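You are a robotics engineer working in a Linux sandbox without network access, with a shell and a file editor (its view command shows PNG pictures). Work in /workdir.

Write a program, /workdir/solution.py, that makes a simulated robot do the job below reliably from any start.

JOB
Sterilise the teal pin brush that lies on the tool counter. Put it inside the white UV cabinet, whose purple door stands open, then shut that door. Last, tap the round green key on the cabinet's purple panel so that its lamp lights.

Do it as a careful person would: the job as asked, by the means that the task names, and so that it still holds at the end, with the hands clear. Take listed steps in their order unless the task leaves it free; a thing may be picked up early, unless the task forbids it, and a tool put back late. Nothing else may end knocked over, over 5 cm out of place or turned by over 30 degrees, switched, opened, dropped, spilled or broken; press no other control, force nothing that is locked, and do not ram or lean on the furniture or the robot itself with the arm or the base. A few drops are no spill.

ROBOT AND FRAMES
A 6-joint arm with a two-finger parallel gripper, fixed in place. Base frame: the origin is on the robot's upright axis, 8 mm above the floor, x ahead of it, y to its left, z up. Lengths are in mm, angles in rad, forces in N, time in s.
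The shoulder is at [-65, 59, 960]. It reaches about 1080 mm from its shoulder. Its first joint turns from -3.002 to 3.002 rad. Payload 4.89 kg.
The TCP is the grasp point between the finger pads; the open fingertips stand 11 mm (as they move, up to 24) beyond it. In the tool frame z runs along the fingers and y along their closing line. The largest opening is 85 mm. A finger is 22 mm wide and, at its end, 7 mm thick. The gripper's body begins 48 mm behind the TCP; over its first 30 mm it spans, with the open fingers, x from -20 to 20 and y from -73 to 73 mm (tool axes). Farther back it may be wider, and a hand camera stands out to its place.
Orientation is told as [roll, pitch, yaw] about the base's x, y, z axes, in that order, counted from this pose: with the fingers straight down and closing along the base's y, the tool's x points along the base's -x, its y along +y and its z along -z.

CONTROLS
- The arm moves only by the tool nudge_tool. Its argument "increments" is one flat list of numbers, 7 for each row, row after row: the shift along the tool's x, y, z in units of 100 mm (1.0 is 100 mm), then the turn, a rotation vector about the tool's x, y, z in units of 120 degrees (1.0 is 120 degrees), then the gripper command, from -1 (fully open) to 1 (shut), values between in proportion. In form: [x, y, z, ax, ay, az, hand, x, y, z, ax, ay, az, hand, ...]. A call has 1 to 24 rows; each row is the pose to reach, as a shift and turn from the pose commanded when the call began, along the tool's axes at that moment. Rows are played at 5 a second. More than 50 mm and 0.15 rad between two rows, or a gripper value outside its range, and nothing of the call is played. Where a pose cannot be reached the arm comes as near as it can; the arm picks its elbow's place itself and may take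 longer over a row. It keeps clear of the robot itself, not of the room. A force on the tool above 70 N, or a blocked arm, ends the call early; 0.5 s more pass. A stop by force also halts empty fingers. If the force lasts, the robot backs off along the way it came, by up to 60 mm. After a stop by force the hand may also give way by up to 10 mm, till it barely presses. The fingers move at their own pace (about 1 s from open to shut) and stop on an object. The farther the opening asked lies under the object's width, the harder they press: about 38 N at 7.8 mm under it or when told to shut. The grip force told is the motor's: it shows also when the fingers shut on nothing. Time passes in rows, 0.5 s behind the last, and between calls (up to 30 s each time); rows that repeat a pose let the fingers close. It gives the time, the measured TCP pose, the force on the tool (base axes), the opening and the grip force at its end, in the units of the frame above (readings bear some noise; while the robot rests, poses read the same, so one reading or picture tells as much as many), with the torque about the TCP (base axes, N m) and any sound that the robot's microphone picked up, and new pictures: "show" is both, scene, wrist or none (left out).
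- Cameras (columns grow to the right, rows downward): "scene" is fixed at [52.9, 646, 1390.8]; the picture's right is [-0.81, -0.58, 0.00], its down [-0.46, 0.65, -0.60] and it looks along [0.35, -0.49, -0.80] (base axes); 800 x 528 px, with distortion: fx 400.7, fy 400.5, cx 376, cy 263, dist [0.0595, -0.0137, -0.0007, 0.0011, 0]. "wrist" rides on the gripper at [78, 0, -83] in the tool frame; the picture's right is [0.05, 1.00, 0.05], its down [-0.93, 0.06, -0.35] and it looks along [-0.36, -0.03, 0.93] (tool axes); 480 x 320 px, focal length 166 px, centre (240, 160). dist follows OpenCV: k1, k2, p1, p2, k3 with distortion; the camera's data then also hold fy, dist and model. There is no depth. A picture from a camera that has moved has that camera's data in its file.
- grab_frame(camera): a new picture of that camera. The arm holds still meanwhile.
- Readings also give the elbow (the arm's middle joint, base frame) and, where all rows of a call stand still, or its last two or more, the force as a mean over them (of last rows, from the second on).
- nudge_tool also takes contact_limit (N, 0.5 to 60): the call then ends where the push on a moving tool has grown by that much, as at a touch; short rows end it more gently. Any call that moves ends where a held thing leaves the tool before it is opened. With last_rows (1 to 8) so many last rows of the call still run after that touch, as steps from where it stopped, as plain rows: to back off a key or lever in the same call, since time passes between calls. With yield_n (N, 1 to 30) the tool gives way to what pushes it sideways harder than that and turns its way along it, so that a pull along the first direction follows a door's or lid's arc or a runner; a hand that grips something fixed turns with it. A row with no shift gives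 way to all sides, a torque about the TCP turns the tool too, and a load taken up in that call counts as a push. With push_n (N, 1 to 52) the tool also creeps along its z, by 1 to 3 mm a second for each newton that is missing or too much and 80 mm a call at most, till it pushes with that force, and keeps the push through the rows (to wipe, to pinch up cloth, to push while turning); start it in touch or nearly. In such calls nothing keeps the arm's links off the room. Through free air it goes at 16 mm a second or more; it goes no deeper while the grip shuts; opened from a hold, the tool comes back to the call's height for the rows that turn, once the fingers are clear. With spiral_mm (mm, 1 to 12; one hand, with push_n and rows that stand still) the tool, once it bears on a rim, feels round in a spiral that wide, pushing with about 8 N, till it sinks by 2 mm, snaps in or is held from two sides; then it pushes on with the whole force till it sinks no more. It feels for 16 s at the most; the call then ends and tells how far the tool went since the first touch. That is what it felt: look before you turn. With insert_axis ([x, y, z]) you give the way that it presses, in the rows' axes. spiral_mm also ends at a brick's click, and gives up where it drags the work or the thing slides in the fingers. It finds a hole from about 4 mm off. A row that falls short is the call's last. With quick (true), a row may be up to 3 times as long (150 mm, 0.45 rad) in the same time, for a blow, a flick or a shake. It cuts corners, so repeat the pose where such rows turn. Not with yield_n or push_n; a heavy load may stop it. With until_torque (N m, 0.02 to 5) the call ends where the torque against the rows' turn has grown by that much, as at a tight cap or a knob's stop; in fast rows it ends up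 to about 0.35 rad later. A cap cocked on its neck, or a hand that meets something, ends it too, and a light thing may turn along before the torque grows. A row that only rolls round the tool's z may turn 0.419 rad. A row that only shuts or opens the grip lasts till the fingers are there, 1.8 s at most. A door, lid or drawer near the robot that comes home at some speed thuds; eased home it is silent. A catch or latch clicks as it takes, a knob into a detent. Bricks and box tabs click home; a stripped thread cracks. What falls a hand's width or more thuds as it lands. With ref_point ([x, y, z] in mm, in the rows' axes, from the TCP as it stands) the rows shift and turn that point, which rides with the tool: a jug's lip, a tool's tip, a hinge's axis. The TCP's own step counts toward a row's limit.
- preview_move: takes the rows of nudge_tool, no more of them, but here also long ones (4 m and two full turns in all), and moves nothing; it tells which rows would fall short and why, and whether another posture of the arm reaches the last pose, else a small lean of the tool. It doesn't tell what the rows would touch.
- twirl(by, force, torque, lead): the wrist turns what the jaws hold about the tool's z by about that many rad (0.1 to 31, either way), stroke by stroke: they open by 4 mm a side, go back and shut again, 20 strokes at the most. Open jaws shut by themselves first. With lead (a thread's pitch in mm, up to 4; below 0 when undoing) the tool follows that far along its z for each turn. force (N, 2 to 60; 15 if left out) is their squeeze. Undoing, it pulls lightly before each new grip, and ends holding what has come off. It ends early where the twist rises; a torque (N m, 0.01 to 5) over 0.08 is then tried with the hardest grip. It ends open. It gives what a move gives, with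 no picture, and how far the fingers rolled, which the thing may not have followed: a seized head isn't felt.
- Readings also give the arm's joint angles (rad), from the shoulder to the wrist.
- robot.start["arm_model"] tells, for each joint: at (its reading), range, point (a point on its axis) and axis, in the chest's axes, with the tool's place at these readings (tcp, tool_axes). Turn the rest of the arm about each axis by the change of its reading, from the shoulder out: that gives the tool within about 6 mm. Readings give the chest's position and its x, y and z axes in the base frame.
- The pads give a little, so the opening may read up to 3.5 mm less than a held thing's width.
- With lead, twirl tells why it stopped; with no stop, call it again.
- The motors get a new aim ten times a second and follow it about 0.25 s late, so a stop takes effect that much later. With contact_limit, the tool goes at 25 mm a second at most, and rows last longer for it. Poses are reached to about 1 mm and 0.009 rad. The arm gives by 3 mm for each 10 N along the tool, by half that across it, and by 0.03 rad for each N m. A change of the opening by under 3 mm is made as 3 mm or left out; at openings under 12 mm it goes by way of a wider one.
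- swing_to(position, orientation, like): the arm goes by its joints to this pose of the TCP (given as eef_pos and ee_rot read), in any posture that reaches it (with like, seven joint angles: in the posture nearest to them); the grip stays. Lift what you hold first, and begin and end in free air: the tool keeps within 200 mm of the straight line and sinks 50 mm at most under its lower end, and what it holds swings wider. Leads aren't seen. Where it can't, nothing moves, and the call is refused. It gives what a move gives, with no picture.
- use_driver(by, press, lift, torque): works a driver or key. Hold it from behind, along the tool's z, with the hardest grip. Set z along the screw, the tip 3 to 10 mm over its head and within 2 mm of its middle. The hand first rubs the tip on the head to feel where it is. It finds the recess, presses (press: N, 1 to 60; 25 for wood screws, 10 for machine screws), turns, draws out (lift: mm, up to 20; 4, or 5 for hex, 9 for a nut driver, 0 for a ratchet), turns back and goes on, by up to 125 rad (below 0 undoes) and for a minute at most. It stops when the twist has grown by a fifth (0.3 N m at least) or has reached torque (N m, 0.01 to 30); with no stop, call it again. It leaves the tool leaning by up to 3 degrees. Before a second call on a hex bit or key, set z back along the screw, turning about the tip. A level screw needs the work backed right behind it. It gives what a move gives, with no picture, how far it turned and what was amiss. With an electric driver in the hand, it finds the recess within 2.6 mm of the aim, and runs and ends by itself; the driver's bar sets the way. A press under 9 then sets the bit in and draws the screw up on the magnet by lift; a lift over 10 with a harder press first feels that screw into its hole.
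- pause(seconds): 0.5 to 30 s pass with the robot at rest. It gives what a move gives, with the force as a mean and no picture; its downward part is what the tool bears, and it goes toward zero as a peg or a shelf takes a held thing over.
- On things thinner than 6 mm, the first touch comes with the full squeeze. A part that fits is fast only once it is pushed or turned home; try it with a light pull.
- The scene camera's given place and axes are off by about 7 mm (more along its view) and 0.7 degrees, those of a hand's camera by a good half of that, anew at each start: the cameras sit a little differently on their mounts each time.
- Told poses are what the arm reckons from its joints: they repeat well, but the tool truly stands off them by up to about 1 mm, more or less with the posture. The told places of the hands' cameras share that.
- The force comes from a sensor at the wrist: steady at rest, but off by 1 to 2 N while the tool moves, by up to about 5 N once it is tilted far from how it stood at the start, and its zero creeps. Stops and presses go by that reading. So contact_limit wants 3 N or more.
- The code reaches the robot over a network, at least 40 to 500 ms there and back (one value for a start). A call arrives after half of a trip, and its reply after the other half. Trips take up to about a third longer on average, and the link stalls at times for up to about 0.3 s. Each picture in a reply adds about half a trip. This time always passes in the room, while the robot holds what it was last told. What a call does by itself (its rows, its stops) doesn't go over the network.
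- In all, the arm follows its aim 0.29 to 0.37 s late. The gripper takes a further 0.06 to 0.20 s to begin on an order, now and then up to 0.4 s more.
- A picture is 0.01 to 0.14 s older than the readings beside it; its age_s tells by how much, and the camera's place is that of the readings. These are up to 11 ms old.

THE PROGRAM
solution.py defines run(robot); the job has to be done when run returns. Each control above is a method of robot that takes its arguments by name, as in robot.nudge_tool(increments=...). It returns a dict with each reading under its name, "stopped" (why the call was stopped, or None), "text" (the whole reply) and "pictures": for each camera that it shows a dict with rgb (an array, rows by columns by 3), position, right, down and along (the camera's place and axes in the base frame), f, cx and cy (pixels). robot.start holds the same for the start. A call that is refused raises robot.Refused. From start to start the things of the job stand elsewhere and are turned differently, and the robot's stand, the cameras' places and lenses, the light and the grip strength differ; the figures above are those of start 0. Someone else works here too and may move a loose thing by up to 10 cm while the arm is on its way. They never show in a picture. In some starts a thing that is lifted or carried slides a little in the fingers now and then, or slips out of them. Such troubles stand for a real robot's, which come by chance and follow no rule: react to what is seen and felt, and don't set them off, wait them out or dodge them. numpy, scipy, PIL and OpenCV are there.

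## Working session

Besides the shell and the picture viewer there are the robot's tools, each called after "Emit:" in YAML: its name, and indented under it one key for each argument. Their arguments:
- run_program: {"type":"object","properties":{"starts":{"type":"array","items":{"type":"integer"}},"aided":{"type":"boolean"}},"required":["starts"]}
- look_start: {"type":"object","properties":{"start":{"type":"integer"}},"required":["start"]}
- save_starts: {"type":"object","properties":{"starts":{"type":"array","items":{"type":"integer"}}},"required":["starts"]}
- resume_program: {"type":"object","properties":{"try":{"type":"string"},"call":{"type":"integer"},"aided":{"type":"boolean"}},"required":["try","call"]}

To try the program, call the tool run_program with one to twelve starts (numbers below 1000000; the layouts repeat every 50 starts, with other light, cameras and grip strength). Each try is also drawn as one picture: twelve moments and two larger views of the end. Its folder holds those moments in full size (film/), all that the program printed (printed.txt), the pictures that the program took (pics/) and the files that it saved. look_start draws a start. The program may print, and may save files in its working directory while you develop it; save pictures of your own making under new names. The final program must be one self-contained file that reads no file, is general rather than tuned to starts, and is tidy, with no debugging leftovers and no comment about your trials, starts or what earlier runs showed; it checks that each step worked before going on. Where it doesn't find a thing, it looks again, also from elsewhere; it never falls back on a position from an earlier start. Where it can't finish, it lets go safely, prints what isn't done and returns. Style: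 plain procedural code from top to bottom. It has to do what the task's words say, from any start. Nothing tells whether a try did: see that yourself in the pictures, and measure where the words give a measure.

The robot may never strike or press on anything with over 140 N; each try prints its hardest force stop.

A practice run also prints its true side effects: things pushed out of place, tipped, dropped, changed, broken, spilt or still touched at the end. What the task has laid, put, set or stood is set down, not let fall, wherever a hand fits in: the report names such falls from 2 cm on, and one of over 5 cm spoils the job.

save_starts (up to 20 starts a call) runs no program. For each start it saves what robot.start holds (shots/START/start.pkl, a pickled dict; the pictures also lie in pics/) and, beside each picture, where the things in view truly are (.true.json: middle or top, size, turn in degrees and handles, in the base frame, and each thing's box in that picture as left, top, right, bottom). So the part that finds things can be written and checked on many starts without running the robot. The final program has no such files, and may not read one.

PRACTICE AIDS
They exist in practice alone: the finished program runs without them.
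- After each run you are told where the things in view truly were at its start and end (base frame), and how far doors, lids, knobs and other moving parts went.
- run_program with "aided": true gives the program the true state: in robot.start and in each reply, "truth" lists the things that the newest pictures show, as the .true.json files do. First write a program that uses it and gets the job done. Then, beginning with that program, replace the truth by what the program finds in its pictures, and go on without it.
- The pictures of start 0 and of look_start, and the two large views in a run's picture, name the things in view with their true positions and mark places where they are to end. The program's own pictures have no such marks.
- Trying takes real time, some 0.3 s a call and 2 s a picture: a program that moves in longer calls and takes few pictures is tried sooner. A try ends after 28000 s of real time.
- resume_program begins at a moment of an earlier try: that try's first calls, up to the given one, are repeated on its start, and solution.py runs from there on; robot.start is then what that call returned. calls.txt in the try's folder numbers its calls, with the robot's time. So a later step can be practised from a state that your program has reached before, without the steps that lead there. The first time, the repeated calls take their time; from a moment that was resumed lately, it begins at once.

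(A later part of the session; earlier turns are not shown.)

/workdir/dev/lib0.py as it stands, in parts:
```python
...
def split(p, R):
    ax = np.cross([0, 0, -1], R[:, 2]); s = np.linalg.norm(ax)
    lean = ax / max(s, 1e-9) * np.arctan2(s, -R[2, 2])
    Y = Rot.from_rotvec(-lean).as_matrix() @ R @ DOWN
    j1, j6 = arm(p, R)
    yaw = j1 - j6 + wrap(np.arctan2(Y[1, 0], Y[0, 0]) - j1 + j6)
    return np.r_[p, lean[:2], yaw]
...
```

```bash
cd /workdir && sed -n 330,680p solution.py
```

```text
    moves = np.unique(np.array(list(product((-1, 0, 1), repeat=len(best)))) * steps, axis=0)
    for scale in np.repeat([1, 0.5, 0.25, 0.12], 4):
        tried = best + scale * moves
        best = tried[score(tried).argmax()]
    return best


def find_brush(view, cabinet):
    """The brush as [x, y, z of its feet, heading], or None.

    It is sought before and in the cabinet, since other teal things stand beyond the door.
    """
    size = cabinet[SIZE]

    def resting(places):
        brushes = np.insert(places, 2, 0.0, axis=-1)
        depth = to_cabinet(cabinet, brushes[..., :3])[..., 0]
        brushes[..., 2] = cabinet[2] + size * np.interp(depth, [-85, 0, 100], [COUNTER, 2, FLOOR])
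        across = np.cos(brushes[..., 3] - cabinet[YAW]) * 93 + depth < FRONT
        brushes[..., 2] = np.where(across, cabinet[2] + size * COUNTER, brushes[..., 2])
        return brushes

    def score(places):
        return brush_score(view, resting(places), size)

    def at_hand(spot):
        x, y, _ = to_cabinet(cabinet, spot)
        return COUNTER_EDGE - 30 < x < BACK and COUNTER_END - 30 < y < max(-0.3 * x, 0)

    spots = [at_height(view, pixel, cabinet[2] + 22 * size) for pixel in blobs(view.teal, 12)]
    found = []
    for spot in filter(at_hand, spots[:20]):
        guesses = np.array([[*(spot - about_z(heading) @ [along, 0, 0])[:2], heading]
                            for along in (-88, 15, 45, 60)
                            for heading in np.arange(0, 360, 6) * DEG])
        found.append(climb(score, guesses[score(guesses).argmax()], [5, 5, 4 * DEG]))
    best = max(found, key=score, default=None)
    return None if best is None or score(best) < 0.5 else resting(best)


def find_clutter(first, second, cabinet):
    """Points on things that stand round the work, from two views side by side."""
    left, right = sorted((first, second), key=lambda view: view.position @ first.axes[0])
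    baseline = right.position - left.position
    across = baseline / np.linalg.norm(baseline)
    down = np.cross(left.axes[2], across)
    down /= np.linalg.norm(down)
    axes = np.array([across, down, np.cross(across, down)])
    shifts = 80
    rows, columns = np.mgrid[:left.rgb.shape[0], -shifts:left.rgb.shape[1]]
    ways = np.dstack([(np.dstack([columns, rows]) - left.centre) / left.focus, np.ones(rows.shape)])
    ways = ways @ axes
    pair = [cv2.remap(view.rgb, project(view, view.position + 1000 * ways).astype(np.float32), None,
                      cv2.INTER_LINEAR, borderMode=cv2.BORDER_REPLICATE).astype(np.uint8)
            for view in (left, right)]
    matcher = cv2.StereoSGBM_create(0, shifts, 5, 600, 2400, disp12MaxDiff=1, uniquenessRatio=15,
                                    speckleWindowSize=200, speckleRange=1,
                                    mode=cv2.STEREO_SGBM_MODE_HH)
    shift = matcher.compute(*pair) / 16
    grey = pair[0].mean(axis=2)
    sure = (shift > 8) & (np.abs(cv2.Sobel(grey, cv2.CV_64F, 1, 0)) > 25)
    sure &= cv2.erode((shift > 8).astype(np.uint8), np.ones((3, 3))) > 0
    depth = left.focus[0] * np.linalg.norm(baseline) / shift[sure]
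    points = (left.position + ways[sure] * depth[:, None])[depth > 140]
    for view in (left, right):
        off_centre = np.abs(project(view, points) - view.centre)
        points = points[np.all(off_centre < view.centre - 3, axis=1)]
    x, y, z = to_cabinet(cabinet, points).T
    beyond_door = swung(np.c_[x, y, z], -cabinet[DOOR])[:, 0] < -60
    outside_swing = (np.hypot(x, y) > 335) | beyond_door & (y > 0)
    points = points[outside_swing & (x < -25) & (x > COUNTER_EDGE + 10) & (z > 55) & (z < 310)]
    cells, counts = np.unique(np.round(points / 14), axis=0, return_counts=True)
    return 14 * cells[counts >= 3]


# ---------------------------------------------------------------- poses and the room they leave

def tool_axes(pose):
    """The tool's axes as columns. A pose is [x, y, z, lean about x, lean about y, yaw]."""
    return Rotation.from_rotvec([*pose[3:5], 0]).as_matrix() @ about_z(pose[5]) @ FINGERS_DOWN


def posture(pose):
    """The arm at a pose.

    Gives its links as balls [x, y, z, radius], its wrist's roll, and what it has to spare before
    it is stretched out, folded up or too near the mast.
    """
    across, _, along = tool_axes(pose).T
    wrist = pose[:3] - 242 * along
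    x, y, _ = wrist - ARM_ROOT
    radius = np.hypot(x, y)
    outward, sideways, _ = about_z(np.arctan2(y, x) - np.arcsin(134 / max(radius, 134))).T
    link = np.cross(along, sideways)
    link /= np.linalg.norm(link)
    bend = wrist - 100 * link
    reach = bend - 127 * sideways - ARM_ROOT
    span = np.linalg.norm(reach)
    lean = (np.arctan2(reach @ outward, reach[2])
            - np.arccos(np.clip((425 ** 2 + span ** 2 - 392 ** 2) / (2 * 425 * span), -1, 1)))
    elbow = ARM_ROOT + 425 * (np.sin(lean) * outward + np.cos(lean) * UP)
    forearm = np.linspace(ARM_ROOT + reach, elbow, 11)[[0, 2, 3, 10]]
    joints = np.c_[[pose[:3] - 115 * along, wrist, bend, *forearm, elbow + 138 * sideways,
                    ARM_ROOT + 138 * sideways], [38, 50, 52, 54, 52, 36, 46, 60, 66]]
    balls = np.linspace(joints[:-1], joints[1:], 7).reshape(-1, 4)
    to_mast = np.minimum(np.linalg.norm(balls[:, :2] - MAST, axis=1) - 40,
                         np.linalg.norm(balls[:, :3] - MAST_HEAD, axis=1) - 80) - balls[:, 3]
    return SimpleNamespace(balls=balls,
                           roll=np.arctan2(np.cross(across, link) @ along, -across @ link),
                           spare=min(805 - span, span - 200, radius - 165, 2 * to_mast.min()))


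def make_pose(position, yaw, tilt=0.0, towards=0.0):
    """The fingers tilted from straight down towards a heading.

    The yaw is wound as the wrist has to roll, so that no way between two poses crosses its limit.
    """
    pose = np.r_[position, tilt * np.sin(towards), -tilt * np.cos(towards), yaw]
    wound = np.arctan2(position[1], position[0]) - posture(pose).roll
    pose[5] = wound + wrap(yaw - wound)
    return pose


def cabinet_pose(cabinet, point, yaw=0.0, tilt=0.0, towards=0.0):
    return make_pose(to_base(cabinet, point), cabinet[YAW] + yaw, tilt, cabinet[YAW] + towards)


def shifted(pose, shift):
    return pose + np.r_[shift, 0, 0, 0]


def within_reach(pose):
    """The pose, shifted on its level as little as the arm needs to be at ease there."""
    shifts = grid(range(-300, 301, 20), range(-300, 301, 20), [0])
    for shift in shifts[np.argsort(np.linalg.norm(shifts, axis=1))]:
        if posture(shifted(pose, shift)).spare > 20:
            return shifted(pose, shift)
    return pose


def in_steps(poses, step=40, turn=0.12):
    """The way from the first pose through the others, in steps no longer than these."""
    path = []
    for start, end in zip(poses, poses[1:]):
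        change = end - start
        count = int(max(np.linalg.norm(change[:3]) / step, np.linalg.norm(change[3:]) / turn)) + 1
        path.extend(np.linspace(start, end, count + 1)[1:])
    return path


def cabinet_gaps(cabinet, points):
    """How far each point is from the cabinet's walls, its door and the door's handle."""
    local = to_cabinet(cabinet, points)
    to_door = swung(local, -cabinet[DOOR])
    beyond = np.array([np.maximum(low - at, at - high) for at, (low, high)
                       in [(local, wall) for wall in WALLS] + [(to_door, LEAF), (to_door, HANDLE)]])
    return cabinet[SIZE] * np.linalg.norm(np.maximum(beyond, 0), axis=-1).min(axis=0)


def room(job, pose, opening):
    """The least room that the arm has at a pose, counting its reach and its roll too.

    Shut fingertips are left out, since they are there to touch things. Clutter is known only
    roughly, so it counts less, but from farther off.
    """
    arm = posture(pose)
    hand = [[-42, 0, -92, 17], [-42, 0, -113, 17], [85, 0, -95, 21]]
    for side in (-1, 1):
        hand += [[0, side * 50, -65, 22], [0, side * (opening / 2 + 16), -32, 16]]
        if opening > SHUT:
            hand.append([0, side * (opening / 2 + 2), 2, 12])
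    hand = np.array(hand)
    centres = np.vstack([pose[:3] + hand[:, :3] @ tool_axes(pose).T, arm.balls[:, :3]])
    radii = np.r_[hand[:, 3], arm.balls[:, 3]]
    x, _, z = to_cabinet(job.cabinet, centres).T
    to_counter = job.cabinet[SIZE] * np.maximum(z - COUNTER, COUNTER_EDGE - x)
    beside = cdist(centres[:, :2], job.clutter[:, :2])
    above = np.maximum(centres[:, 2:] - job.clutter[:, 2], 0)
    to_clutter = np.hypot(beside, above).min(axis=1, initial=np.inf)
    return min((cabinet_gaps(job.cabinet, centres) - radii).min(), (to_counter - radii).min(),
               (to_clutter - radii).min() / 4 + 5, arm.spare, 200 * (3 - abs(arm.roll)))


# ---------------------------------------------------------------- moving

def tool_pose(job):
    """The measured pose."""
    axes = Rotation.from_euler("xyz", job.now["ee_rot"]).as_matrix() @ FINGERS_DOWN
    x, y, z = axes[:, 2]
    position = np.array(job.now["eef_pos"], float)
    tilt, towards = np.arctan2(np.hypot(x, y), -z), np.arctan2(y, x)
    cos, sin, _ = axes[:, 0] @ tool_axes(make_pose(position, 0, tilt, towards))
    return make_pose(position, np.arctan2(-sin, cos), tilt, towards)


def as_rows(job, poses, opening):
    here = tool_pose(job)
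    axes = tool_axes(here)
    rows = []
    for pose in poses:
        turn = Rotation.from_matrix(tool_axes(pose) @ axes.T).as_rotvec()
        if turn[2] * (pose[5] - here[5]) < -1:  # more than half a turn
            turn *= 1 - 2 * np.pi / np.linalg.norm(turn)
        rows += [(pose[:3] - here[:3]) @ axes / 100, turn @ axes / (120 * DEG),
                 [1 - 2 * opening / OPEN]]
    return np.concatenate(rows).tolist()


def play(job, poses, opening, **limits):
    """One call with a row for each pose; tells whether it got to the last one."""
    job.now = job.robot.nudge_tool(increments=as_rows(job, poses, opening), **limits)
    job.clicked |= "heard: click" in job.now["text"]
    return not job.now["stopped"] and np.linalg.norm(job.now["eef_pos"] - poses[-1][:3]) < 9


def move(job, goals, opening, step=40, **limits):
    """Go straight from goal to goal; tells whether nothing stopped the arm."""
    path = in_steps([tool_pose(job), *goals], step)
    return all(play(job, path[i:i + 24], opening, **limits) for i in range(0, len(path), 24))


def set_fingers(job, opening):
    play(job, [tool_pose(job)] * 5, opening)


def move_freely(job, goals, opening):
    """A move on which nothing is to be met; tells whether the arm got there."""
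    arrived = move(job, goals, opening)
    if job.now["stopped"]:
        raise Unfinished("the arm met something on its way")
    return arrived


def fly_over(job, pose):
    """Rise high up, drawing in from what may hang above, and cross to over a pose."""
    here = tool_pose(job)
    rise = max(HIGH_UP, here[2], pose[2]) - here[2]
    inward = -here[:3] * [1, 1, 0] / np.hypot(*here[:2])
    way = in_steps([here, shifted(here, rise / 2 * UP), shifted(here, rise * (UP + inward / 3)),
                    shifted(pose, (here[2] + rise - pose[2]) * UP)], 75, 0.35)
    move_freely(job, [within_reach(step) for step in [here, *way]], OPEN)


def travel(job, goal, opening):
    """Go through free air to a pose: straight, or by a detour where that leaves more room."""
    here = tool_pose(job)
    routes = [[goal]]
    for height in (150, 250, 350):
        hub = np.r_[to_base(job.cabinet, [-140, -180, height]), (here[3:] + goal[3:]) / 2]
        rise, sink = (within_reach(shifted(end, max(hub[2] - end[2], 0) * UP))
                      for end in (here, goal))
        routes += [[rise, sink, goal], [rise, within_reach(hub), sink, goal]]

    def cost(route):
        return sum(1 + max(AMPLE - room(job, pose, opening), 0) ** 2 / 10
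                   for pose in in_steps([here, *route], 25))

    return move_freely(job, min(routes, key=cost), opening)


def in_reach(job, path):
    """Whether the robot says that it can go to the path's first pose and along it."""
    approach = np.linspace(tool_pose(job), path[0], 4)[1:]
    poses = [*approach, *path[1:-1:len(path) // 20 + 1], path[-1]]
    reply = job.robot.preview_move(increments=as_rows(job, poses, AJAR))
    return "would fall short" not in reply["text"]


def choose(job, options, path_of, opening, least=0):
    """The option whose path leaves most room for its cost, or None where none has the least room.

    options holds pairs of a cost and an option.
    """
    best, best_score = None, -np.inf
    for cost, option in sorted(options, key=lambda pair: pair[0]):
        if AMPLE - cost <= best_score:
            break
        poses = path_of(*option)
        path = [poses[0], *in_steps(poses, 20, 0.2)]
        needed = max(least, best_score + cost)
        if all(room(job, pose, opening) > needed for pose in path) and in_reach(job, path):
            best = option
            best_score = min(AMPLE, *(room(job, pose, opening) for pose in path)) - cost
    return best


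# ---------------------------------------------------------------- looking round

def take_picture(job, camera):
    return read_picture(job.robot.grab_frame(camera=camera)["pictures"][camera])


def look(job, vantage=None):
    """The hand camera's view from a vantage, or from where it is."""
    if vantage is not None:
        travel(job, within_reach(cabinet_pose(job.cabinet, *vantage)), OPEN)
    return remounted(take_picture(job, "wrist"), job.mount)


def look_twice(job, vantage):
    """Two views side by side."""
    first = look(job, vantage)
    across = first.axes[0] * [45, 45, 0]
    beside = [shifted(tool_pose(job), side * across) for side in (-1, 1)]
    move_freely(job, [max(beside, key=lambda pose: posture(pose).spare)], OPEN)
    return [first, look(job)]


def measure_cabinet(job, rough):
    """Close in on the cabinet's rough place, and measure it and what stands round it.

    Tells whether that worked.
    """
    job.mount = np.zeros(6)
    fly_over(job, cabinet_pose(rough, *FROM_AFAR))
    job.cabinet = spot_cabinet(look(job))
    if job.cabinet is None:
        return False
    above = look_twice(job, OVERVIEW)
    job.cabinet = spot_cabinet(above[0], otherwise=job.cabinet)
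    right = look_twice(job, FROM_RIGHT)
    views = [above[0], *right, look(job, FROM_LEFT), look(job, FROM_FRONT)]
    leeway = np.r_[50, 50, 50, 0.1, 0.1, 0.2, 3, 3, 6, [0.4 * DEG] * 3]
    job.cabinet, job.mount = fit_cabinet(views, job.cabinet, leeway)
    if job.cabinet is None:
        return False
    pairs = [[remounted(view, job.mount) for view in pair] for pair in (above, right)]
    job.clutter = np.vstack([find_clutter(*pair, job.cabinet) for pair in pairs])
    return True


def survey(job):
    """Find and measure the cabinet. Where no camera shows it, the raised hand looks round."""
    lookouts = [make_pose(about_z(bearing) @ [480, 0, HIGH_UP], bearing + turn, 15 * DEG,
                          bearing + turn)
                for turn, bearing in product((0, 0.8, -0.8), (0, -0.55, -1.1, 0.6, 1.2))]
    for lookout in [None, *lookouts]:
        if lookout is not None:
            fly_over(job, lookout)
        for camera in ("scene", "wrist"):
            rough = spot_cabinet(take_picture(job, camera))
            if rough is not None and measure_cabinet(job, rough):
                return
    raise Unfinished("the UV cabinet was not found")


def overlook(job):
    """Look from above and bring the places of the cabinet and its door up to date."""
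    view = look(job, OVERVIEW)
    leeway = np.r_[5, 5, 1e-3, 0.02, 1e-6, 0.2, [1e-6] * 6]
    cabinet, _ = fit_cabinet([view], job.cabinet, leeway)
```

```bash
cd /workdir && sed -n 680,1100p solution.py
```

```text
    cabinet, _ = fit_cabinet([view], job.cabinet, leeway)
    if cabinet is None:
        survey(job)
        return look(job, OVERVIEW)
    job.cabinet = cabinet
    return view


def locate_brush(job):
    """Find the brush from above; if it isn't seen or is in the cabinet's shade, from elsewhere."""
    brush = find_brush(overlook(job), job.cabinet)
    if brush is not None and brush_depths(job, brush).max() < FRONT + 30:
        return brush
    for vantage in (INTO_CABINET, FROM_FRONT, FROM_AFAR, FROM_RIGHT, FROM_LEFT):
        brush = find_brush(look(job, vantage), job.cabinet)
        if brush is not None:
            return brush
    raise Unfinished("the brush was not found")


# ---------------------------------------------------------------- the brush

def brush_outline(job, brush):
    return on_brush(brush, job.cabinet[SIZE], np.vstack([grid([-93], [-10, 10], [20]),
                                                         grid([35, 93], [-41, 41], [20])]))


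def brush_depths(job, brush):
    return to_cabinet(job.cabinet, brush_outline(job, brush))[:, 0]


def holding(job, brush, grip):
    """The pose in which the hand holds the brush."""
    position = on_brush(brush, job.cabinet[SIZE], [[grip.along, grip.aside, 0]])[0] + 27 * UP
    return make_pose(position, brush[3] + grip.yaw * DEG, grip.tilt * DEG,
                     brush[3] + grip.towards * DEG)


def in_lane(job, lane, depth, height):
    """The brush head first on a lane into the cabinet, given by its y at the front and heading."""
    y, heading = lane
    point = about_z(heading) @ [depth, 0, height] + [FRONT, y, 0]
    return np.r_[to_base(job.cabinet, point), job.cabinet[YAW] + heading]


def way_in(job, lane, brush=None):
    """The brush's places from where it lies, over the sill, to just above the cabinet's floor."""
    sin, cos = np.sin(lane[1]), np.cos(lane[1])
    before, entry, sill, end = (in_lane(job, lane, *place) for place in [
        (-122 / cos, COUNTER), (-122 / cos, FLOOR + 12), (-30, FLOOR + 12),
        (93 + (17 + 10 * abs(sin)) / cos, FLOOR + 6)])
    brush = before if brush is None else np.r_[brush[:3], end[3] + wrap(brush[3] - end[3])]
    lifted = np.r_[brush[:2], entry[2], brush[3]]
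    if brush_depths(job, brush).max() > FRONT:
        return [brush, *np.linspace(lifted, end, 5)]
    return [brush, *np.linspace(lifted, entry, AT_SILL - 1), *np.linspace(sill, end, 4)]


def way_round(brush, goal, extra_turn):
    """The brush's places as it is lifted, taken to the goal and turned there."""
    turn = wrap(goal[3] - brush[3]) + extra_turn
    lift = np.array([0, 0, 14, 0])
    arrived = np.r_[goal[:3], brush[3]] + lift
    turned = arrived + [0, 0, 0, turn]
    return [brush, brush + lift, *np.linspace(arrived, turned, int(abs(turn) / 0.22) + 2),
            turned - lift / 2]


def standoff(job, pose):
    """A pose above a grasp, drawn back from the cabinet where the grasp is near or in it."""
    back = np.clip(to_cabinet(job.cabinet, pose[:3])[0] + 130, 0, 180)
    return shifted(pose, 80 * UP - back * tool_axes(pose)[:, 2] * [1, 1, 0])


def hand_path(job, grip, way):
    """The hand's poses as it comes to the brush, carries it along a way and leaves it."""
    first, *between, last = (holding(job, at, grip) for at in way)
    return [*np.linspace(standoff(job, first), first, 3), *between,
            *np.linspace(last, standoff(job, last), 3)]


def choose_lane(job):
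    """The lane into the cabinet, and the tilted grip on the handle's end to go along it with.

    Where the arm is cramped, it is enough that this grip has room from the sill on.
    """
    options = []
    for y, heading, tilt in product(range(-212, -91, 30), range(-30, 31, 10), (45, 41, 37)):
        lane = y, heading * DEG
        way = np.array(way_in(job, lane))
        if (cabinet_gaps(job.cabinet, brush_outline(job, way)).min() > 15
                and cabinet_gaps(job.cabinet, way[0, :3]) > 115 * job.cabinet[SIZE]):
            cost = abs(y + 152) / 100 + abs(heading) / 25 + abs(tilt - 45) / 5
            options.append((cost, (lane, Grip(-66, 0, 0, tilt, 0, AJAR))))
    for first, least in ((0, 5), (AT_SILL, 0)):
        chosen = choose(job, options, lambda lane, grip:
                        hand_path(job, grip, way_in(job, lane)[first:]), AJAR, least)
        if chosen is not None:
            return chosen
    raise Unfinished("the hand has no free way into the cabinet")


def plan_carry(job, brush, blocked):
    """A grip and a way for the brush: right in, or else to the lane's start or on to the sill.

    Grips on the way to which the hand was blocked are shunned.
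    """
    lane, end_grip = choose_lane(job)
    before, inward = way_in(job, lane)[0], way_in(job, lane, brush)
    askew = abs(wrap(brush[3] - before[3]))
    lined_up = np.linalg.norm(brush[:2] - before[:2]) < 25 and askew < 30 * DEG
    partly_in = brush_depths(job, brush).max() > FRONT
    path_of = partial(hand_path, job)
    least = 0 if lined_up or partly_in else AMPLE - 3 + 5 * blocked.count(end_grip)
    if askew < 40 * DEG and choose(job, [(0, (end_grip, inward))], path_of, AJAR, least):
        return end_grip, inward
    if lined_up:
        ways = [(0, inward[:AT_SILL + 1])]
    else:
        ways = [(min(abs(extra) / 20, 1.5), way_round(brush, before, extra * DEG))
                for extra in (0, -25, 25, -360, 360)]
    leans = [(0, 0), *product([15], range(0, 360, 45)), *product([30, 45], (0, 180))]
    by_handle = [Grip(along, 0, yaw, *lean, AJAR)
                 for along, yaw, lean in product((-18, 10, -45, -70), (0, 180), leans)]
    by_head = [Grip(64, aside, yaw, tilt, 90, OPEN)
               for aside, yaw, tilt in product((-29, 29), (-90, 90), (0, -15, 15, -30, 30))]
    for grips, least in ((by_handle, 5), (by_head, 0), (by_handle, 0)):
        options = [(cost + abs(grip.along + 18) / 30 + abs(grip.yaw) / 900 + abs(grip.tilt) / 15
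                    + 5 * blocked.count(grip), (grip, way))
                   for grip, (cost, way) in product(grips, ways)]
        chosen = choose(job, options, path_of, grips[0].opening, least)
        if chosen is not None:
            return chosen
    raise Unfinished("the hand has no room to take the brush")


def holds_brush(job):
    return job.now["finger_force"] > 5 and job.now["width"] > 14


def take_brush(job, grasp, opening):
    """Feel down to the surface astride the brush and shut the fingers; tells if they hold it."""
    if not move(job, [shifted(grasp, 8 * UP)], opening, contact_limit=5):
        return False
    clearance = 4.5 if opening == AJAR else 12  # the fingers reach farther as they shut
    if not move(job, [shifted(grasp, -(10 + clearance) * UP)], opening, step=3, contact_limit=4):
        grasp = shifted(grasp, (job.now["eef_pos"][2] + clearance - grasp[2]) * UP)
    move(job, [grasp], opening)
    set_fingers(job, SHUT)
    return holds_brush(job) and 15 < opening - job.now["width"] < 37


def let_go(job):
    """Lower what the hand holds till it rests, open the fingers and draw back."""
    if holds_brush(job):
        move(job, [shifted(tool_pose(job), -35 * UP)], SHUT, step=2.5, contact_limit=4)
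    opening = AJAR if job.now["width"] < AJAR + 3 else OPEN
    set_fingers(job, opening)
    move(job, [standoff(job, tool_pose(job))], opening, step=20)


def carry_brush(job, brush, blocked):
    """Take the brush, if it still lies there when the hand comes, and set it down further on."""
    grip, way = plan_carry(job, brush, blocked)
    grasp = holding(job, brush, grip)
    above = standoff(job, grasp)
    if not (travel(job, above, grip.opening)
            and move(job, [(above + grasp) / 2], grip.opening, contact_limit=5)):
        blocked.append(grip)
        return
    if brush_score(look(job), brush, job.cabinet[SIZE]) < 0.5:
        return
    if take_brush(job, grasp, grip.opening):
        felt = (job.now["eef_pos"][2] - grasp[2]) * UP
        move(job, [shifted(holding(job, at, grip), felt) for at in way[1:]], SHUT, step=20,
             contact_limit=7)
    let_go(job)


def put_brush_inside(job):
    """Carry the brush till it is seen to lie wholly inside, wherever it slips or is moved to."""
    blocked = []
    brush = locate_brush(job)
    for _ in range(16):
        carry_brush(job, brush, blocked)
        brush = locate_brush(job)
        if brush_depths(job, brush).min() > FRONT + 7:
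            return
    raise Unfinished("the brush could not be brought in")


# ---------------------------------------------------------------- the door and the key

def push_door(job, force):
    """Swing the door home with the fingertips behind its upper edge, pressing with that force."""
    angle = max(job.cabinet[DOOR], 0)

    def behind(radius, yaw, angle, gap):
        return cabinet_pose(job.cabinet, swung([-gap, -radius, 194], angle), yaw)

    options = [(abs(radius - 235) / 40 + abs(yaw) / 90, (radius, yaw * DEG))
               for radius, yaw in product((235, 200, 165), range(-90, 91, 30))]
    chosen = choose(job, options, lambda *option: [behind(*option, at, 28)
                                                   for at in np.linspace(angle, 0, 9)], SHUT)
    if chosen is None:
        raise Unfinished("the hand has no room behind the door")
    start = behind(*chosen, angle, 30)
    if not travel(job, shifted(start, 55 * UP), AJAR):
        return
    set_fingers(job, SHUT)
    arc = [behind(*chosen, at, 11) for at in np.linspace(angle, min(angle, 4 * DEG), 12)]
    if move(job, [start], SHUT, contact_limit=5) and move(job, arc, SHUT, contact_limit=force + 1):
        move(job, [behind(*chosen, 0, -2)], SHUT, step=2.5, contact_limit=force)
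    x, y, _ = to_cabinet(job.cabinet, tool_pose(job)[:3])
    job.cabinet[DOOR] = np.clip(np.arctan2(-x, -y) - 10 / chosen[0], 0, angle)
    away = behind(*chosen, job.cabinet[DOOR], 30)
    move(job, [shifted(away, 10 * UP), shifted(away, 60 * UP)], SHUT)


def shut_door(job):
    """Push till the door is seen shut and its catch has clicked or has had a firmer push."""
    job.clicked = False
    overlook(job)
    for force in (4, 8, 13, 20):
        push_door(job, force)
        overlook(job)
        if job.cabinet[DOOR] < 1.5 * DEG and (job.clicked or force > 10):
            return
    raise Unfinished("the door did not stay shut")


def tap_key(job, force):
    """Press the key straight in with the fingertips' edge, up to that force, and draw back."""
    inward = about_z(job.cabinet[YAW])[:, 0]

    def at_key(tilt, towards, roll, depth):
        pose = cabinet_pose(job.cabinet, KEY, towards + roll, tilt, towards)
        axes = tool_axes(pose)
        foremost = axes @ (np.clip(5 * inward @ axes, -1, 1) * FINGERTIP)
        return shifted(pose, depth * inward - foremost)

    options = [(abs(tilt - 42) / 10 + abs(towards) / 30 + abs(roll) / 40,
                (tilt * DEG, towards * DEG, roll * DEG))
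               for tilt, towards, roll in product((24, 30, 36, 42, 50, 60), range(-45, 46, 15),
                                                  range(-60, 61, 30))]
    chosen = choose(job, options, lambda *option: [at_key(*option, -35), at_key(*option, 6)], SHUT)
    if chosen is None:
        raise Unfinished("the hand has no room before the key")
    before = shifted(at_key(*chosen, -35), 20 * UP)
    if not travel(job, before, AJAR):
        return
    set_fingers(job, SHUT)
    if move(job, [at_key(*chosen, -12)], SHUT, contact_limit=5):
        press = [at_key(*chosen, depth) for depth in [*np.linspace(-9, 8 + force, 15), -10]]
        play(job, press, SHUT, contact_limit=force, last_rows=1)
    move(job, [before], SHUT)


def door_glow(job, view):
    leaf = grid([LEAF[0, 0]], np.linspace(-240, -60, 10), np.linspace(30, 150, 7))
    return share(view, view.blueness, to_base(job.cabinet, leaf))


def light_lamp(job):
    """Tap the key, ever more firmly, till the lamp's glow shows through the door."""
    unlit = door_glow(job, look(job, OVERVIEW))
    for force in (4, 7, 12, 20):
        job.clicked = False
        tap_key(job, force)
        if door_glow(job, look(job, OVERVIEW)) > 1.4 * unlit:
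            return
        if job.clicked:
            shut_door(job)
    raise Unfinished("the lamp did not light")


def run(robot):
    job = SimpleNamespace(robot=robot, now=robot.start, clicked=False, cabinet=None,
                          mount=np.zeros(6), clutter=np.zeros((0, 3)))
    to_do = ["put the brush inside", "shut the door", "light the lamp"]
    try:
        survey(job)
        for step in (put_brush_inside, shut_door, light_lamp):
            step(job)
            to_do.pop(0)
        print("Done: the brush is inside, the door is shut and the lamp is lit.")
    except (Unfinished, robot.Refused) as reason:
        print(f"Not done: {', '.join(to_do)} ({reason}).")
        if holds_brush(job):
            let_go(job)
```

```bash
cd /workdir && python - <<'E'
import ast,re
src=open('solution.py').read()
t=ast.parse(src)
names=[]
for n in t.body:
    if isinstance(n,(ast.FunctionDef,ast.ClassDef)): names.append(n.name)
    elif isinstance(n,ast.Assign):
        for tg in n.targets:
            names+= [x.id for x in ast.walk(tg) if isinstance(x,ast.Name)]
    elif isinstance(n,(ast.Import,ast.ImportFrom)):
        names+=[(a.asname or a.name) for a in n.names]
loads={x.id for x in ast.walk(t) if isinstance(x,ast.Name) and isinstance(x.ctx,ast.Load)}
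print('unused top-level:',[n for n in names if n not in loads])
for f in ast.walk(t):
    if isinstance(f,ast.FunctionDef):
        st={x.id for x in ast.walk(f) if isinstance(x,ast.Name) and isinstance(x.ctx,ast.Store)}|{a.arg for a in f.args.args}
        ld={x.id for x in ast.walk(f) if isinstance(x,ast.Name) and isinstance(x.ctx,ast.Load)}
        u=st-ld-{'_'}
        if u: print(f.name,u)
print([l for l in src.splitlines() if re.search(r'open\(|truth|pickle|imwrite|print\(',l)])
E
```

```text
unused top-level: ['run']
['        print("Done: the brush is inside, the door is shut and the lamp is lit.")', '        print(f"Not done: {\', \'.join(to_do)} ({reason}).")']
```

Emit:
run_program:
  starts: [36,37,38,39]

```text
start 36: the program ran to its end; ended at 170 s after 73 calls; force stops 0; side effects: none; picture: runs/019_start36/film.png
truly, at the start (base frame, mm): pin brush middle [175.0, -470.0, 928.0], turned 88.0 degrees; uv cabinet top [419.0, -690.0, 922.0], turned -176.0 degrees; uv cabinet door middle [589.0, -398.0, 1018.0], turned to 105.0 degrees (shut 0.0, open 105.0); uv cabinet start button middle [210.0, -585.0, 975.0], slid to -0.0 (shut 0.0, open 4.0); coarse comb middle [617.0, -375.0, 915.0], turned -43.0 degrees; ultrasonic bath button middle [722.0, -558.0, 968.0], slid to -0.0 (shut 0.0, open 4.0); uv cabinet middle [373.0, -704.0, 1016.0], turned -176.0 degrees; ear cleaner bottle middle [783.0, -332.0, 962.0], turned -131.0 degrees
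truly, at the end (base frame, mm): uv cabinet door middle [407.0, -568.0, 1016.0], turned to 0.0 degrees (shut 0.0, open 105.0); uv cabinet start button middle [210.0, -585.0, 974.0], slid to -0.0 (shut 0.0, open 4.0); uv cabinet middle [373.0, -703.0, 1015.0], turned -176.0 degrees
truly, parts that move: uv cabinet door turns from 0 (shut) to 105 (open) degrees: 105 at the start, -0 to 105 on the way, 0 at the end; uv cabinet start button slides from 0 (shut) to 4 (open) mm: -0 at the start, -0 to -0 on the way, -0 at the end; ultrasonic bath button slides from 0 (shut) to 4 (open) mm: -0 at the start, -0 to -0 on the way, -0 at the end
Done: the brush is inside, the door is shut and the lamp is lit.

start 37: the program ran to its end; ended at 161 s after 83 calls; force stops 0; side effects: none; picture: runs/019_start37/film.png
truly, at the start (base frame, mm): pin brush middle [458.0, -396.0, 843.0], turned 149.0 degrees; uv cabinet top [738.0, -329.0, 837.0], turned -93.0 degrees; uv cabinet door middle [489.0, -154.0, 923.0], turned to 100.9 degrees (shut 0.0, open 105.0); uv cabinet start button middle [620.0, -507.0, 884.0], slid to -0.0 (shut 0.0, open 4.0); lavender perfume bottle middle [400.0, -512.0, 890.0], turned 113.0 degrees
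truly, at the end (base frame, mm): uv cabinet door middle [626.0, -327.0, 923.0], turned to 0.0 degrees (shut 0.0, open 105.0); uv cabinet start button middle [620.0, -507.0, 885.0], slid to -0.0 (shut 0.0, open 4.0); lavender perfume bottle middle [400.0, -512.0, 890.0], turned 113.0 degrees; uv cabinet middle [745.0, -372.0, 923.0], turned -93.0 degrees; coarse comb middle [528.0, -76.0, 831.0], turned 45.0 degrees
truly, parts that move: uv cabinet door turns from 0 (shut) to 105 (open) degrees: 100.9 at the start, -0 to 100.9 on the way, 0 at the end; uv cabinet start button slides from 0 (shut) to 4 (open) mm: -0 at the start, -0 to -0 on the way, -0 at the end; ultrasonic bath button slides from 0 (shut) to 4 (open) mm: -0 at the start, -0 to -0 on the way, -0 at the end; bowl cupboard door turns from 0 (shut) to 105 (open) degrees: 0 at the start, 0 to 0 on the way, 0 at the end
Done: the brush is inside, the door is shut and the lamp is lit.

start 38: the program ran to its end; ended at 109 s after 56 calls; force stops 0; side effects: none; picture: runs/019_start38/film.png
truly, at the start (base frame, mm): pin brush middle [552.0, 144.0, 956.0], turned -28.0 degrees; uv cabinet top [813.0, 229.0, 950.0], turned -85.0 degrees; uv cabinet door middle [507.0, 401.0, 1047.0], turned to 105.0 degrees (shut 0.0, open 105.0); uv cabinet start button middle [707.0, 11.0, 1003.0], slid to -0.0 (shut 0.0, open 4.0); uv cabinet middle [827.0, 182.0, 1047.0], turned -85.0 degrees
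truly, at the end (base frame, mm): uv cabinet door middle [687.0, 215.0, 1047.0], turned to 0.0 degrees (shut 0.0, open 105.0); uv cabinet start button middle [707.0, 11.0, 1003.0], slid to -0.0 (shut 0.0, open 4.0); uv cabinet middle [827.0, 182.0, 1047.0], turned -85.0 degrees
truly, parts that move: uv cabinet door turns from 0 (shut) to 105 (open) degrees: 105 at the start, -0 to 105 on the way, 0 at the end; uv cabinet start button slides from 0 (shut) to 4 (open) mm: -0 at the start, -0 to -0 on the way, -0 at the end; ultrasonic bath button slides from 0 (shut) to 4 (open) mm: -0 at the start, -0 to -0 on the way, -0 at the end
Done: the brush is inside, the door is shut and the lamp is lit.

start 39: the program ran to its end; ended at 173 s after 89 calls; force stops 0; side effects: none; picture: runs/019_start39/film.png
truly, at the start (base frame, mm): pin brush middle [373.0, -443.0, 921.0], turned 65.0 degrees; uv cabinet top [353.0, -721.0, 916.0], turned -176.0 degrees; uv cabinet door middle [522.0, -429.0, 1011.0], turned to 105.0 degrees (shut 0.0, open 105.0); uv cabinet start button middle [144.0, -616.0, 966.0], slid to -0.0 (shut 0.0, open 4.0); coarse comb middle [562.0, -429.0, 908.0], turned 25.0 degrees; lavender perfume bottle middle [645.0, -501.0, 970.0], turned 77.0 degrees; talc cologne bottle middle [732.0, -426.0, 977.0], turned 59.0 degrees
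truly, at the end (base frame, mm): uv cabinet door middle [342.0, -604.0, 1009.0], turned to 0.0 degrees (shut 0.0, open 105.0); uv cabinet start button middle [146.0, -621.0, 966.0], slid to -0.0 (shut 0.0, open 4.0); uv cabinet middle [309.0, -739.0, 1008.0], turned -176.0 degrees
truly, parts that move: uv cabinet door turns from 0 (shut) to 105 (open) degrees: 105 at the start, 0 to 105 on the way, 0 at the end; uv cabinet start button slides from 0 (shut) to 4 (open) mm: -0 at the start, -0 to -0 on the way, -0 at the end
Done: the brush is inside, the door is shut and the lamp is lit.
```

```bash
cd /workdir && ls runs/019_start36 runs/019_start36/film runs/019_start36/pics | head -80; tail -12 runs/019_start36/calls.txt | cut -c1-260
```

```text
runs/019_start36:
calls.txt
film
film.png
pics
printed.txt
solution.py

runs/019_start36/film:
00_0s.png
01_6s.png
02_22s.png
03_35s.png
04_57s.png
05_68s.png
06_84s.png
07_102s.png
08_117s.png
09_145s.png
10_162s.png
11_170s.png

runs/019_start36/pics:
000_scene.json
000_scene.png
000_wrist.json
000_wrist.png
001_scene.json
001_scene.png
004_wrist.json
004_wrist.png
006_wrist.json
006_wrist.png
008_wrist.json
008_wrist.png
011_wrist.json
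011_wrist.png
013_wrist.json
013_wrist.png
016_wrist.json
016_wrist.png
018_wrist.json
018_wrist.png
021_wrist.json
021_wrist.png
027_wrist.json
027_wrist.png
044_wrist.json
044_wrist.png
050_wrist.json
050_wrist.png
064_wrist.json
064_wrist.png
066_wrist.json
066_wrist.png
069_wrist.json
069_wrist.png
080_wrist.json
080_wrist.png
083_wrist.json
083_wrist.png
093_wrist.json
093_wrist.png
62 151.6 s grab_frame
63 153.0 s nudge_tool
64 153.3 s grab_frame
65 153.8 s preview_move
66 154.1 s preview_move
67 156.7 s nudge_tool
68 159.4 s nudge_tool
69 161.6 s nudge_tool
70 166.0 s nudge_tool
71 167.1 s nudge_tool
72 169.9 s nudge_tool
73 170.2 s grab_frame
```

View /workdir/runs/019_start39/film.png

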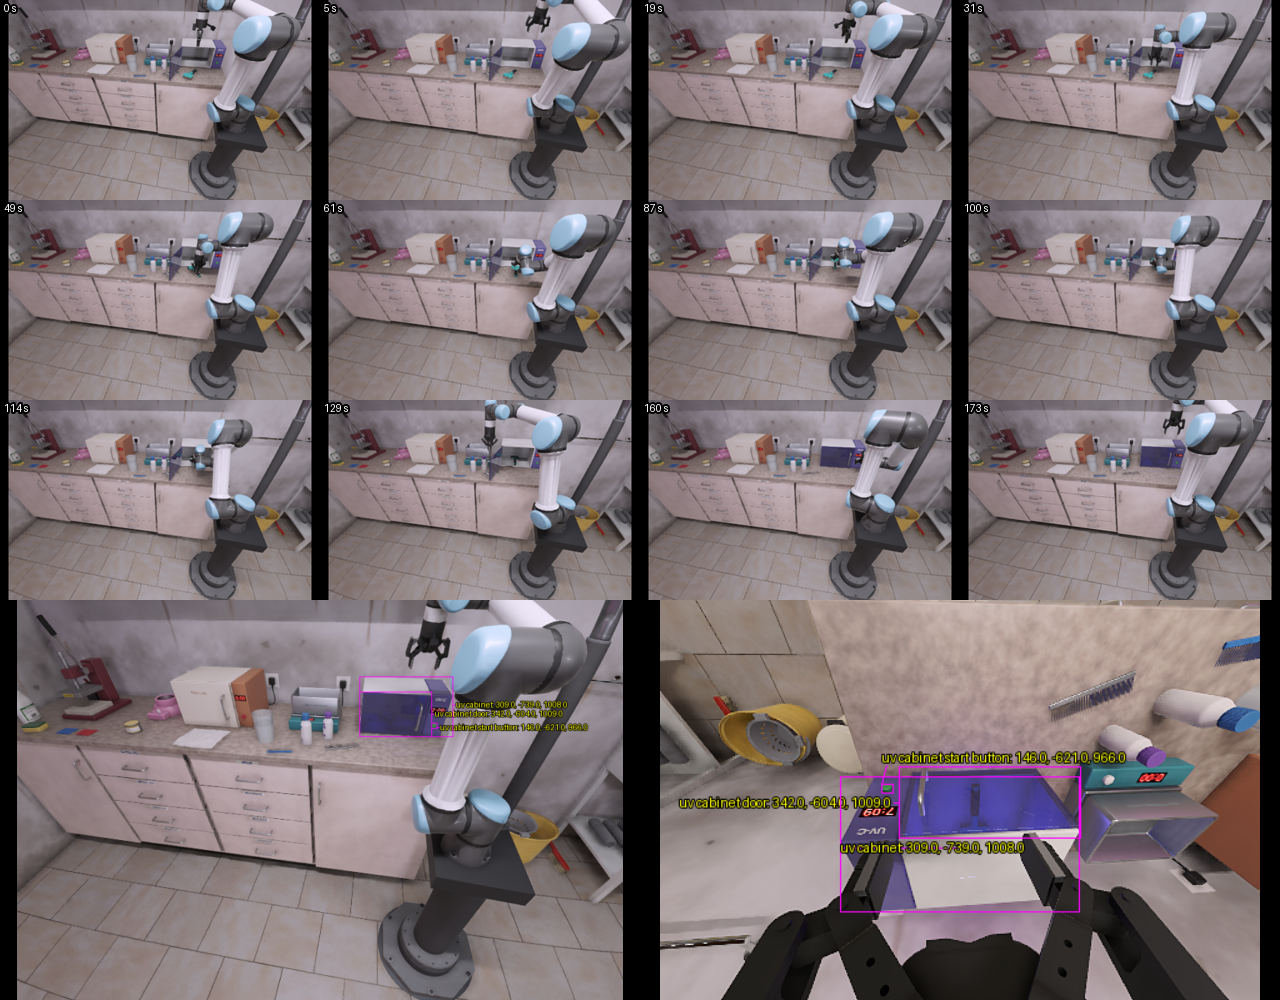

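```bash
cd /workdir && cat > dev/ends.py <<'E'
import sys, glob
from PIL import Image, ImageDraw
out=sys.argv[1]; runs=sys.argv[2:]
rows=[]
for r in runs:
    ps=sorted(glob.glob(r+'/pics/*_wrist.png'))
    ims=[Image.open(p).convert('RGB') for p in (ps[-5],ps[-2],ps[-1])]
    row=Image.new('RGB',(1440,320))
    for i,(im,p) in enumerate(zip(ims,(ps[-5],ps[-2],ps[-1]))):
        ImageDraw.Draw(im).text((4,4),r.split('/')[-1]+' '+p.split('/')[-1],fill=(255,255,0))
        row.paste(im.resize((480,320)),(480*i,0))
    rows.append(row)
m=Image.new('RGB',(1440,320*len(rows)))
for i,row in enumerate(rows): m.paste(row,(0,320*i))
m.save(out)
E
python dev/ends.py /tmp/ends019.png runs/019_start3[6-9]
```

```text
(no output)
```

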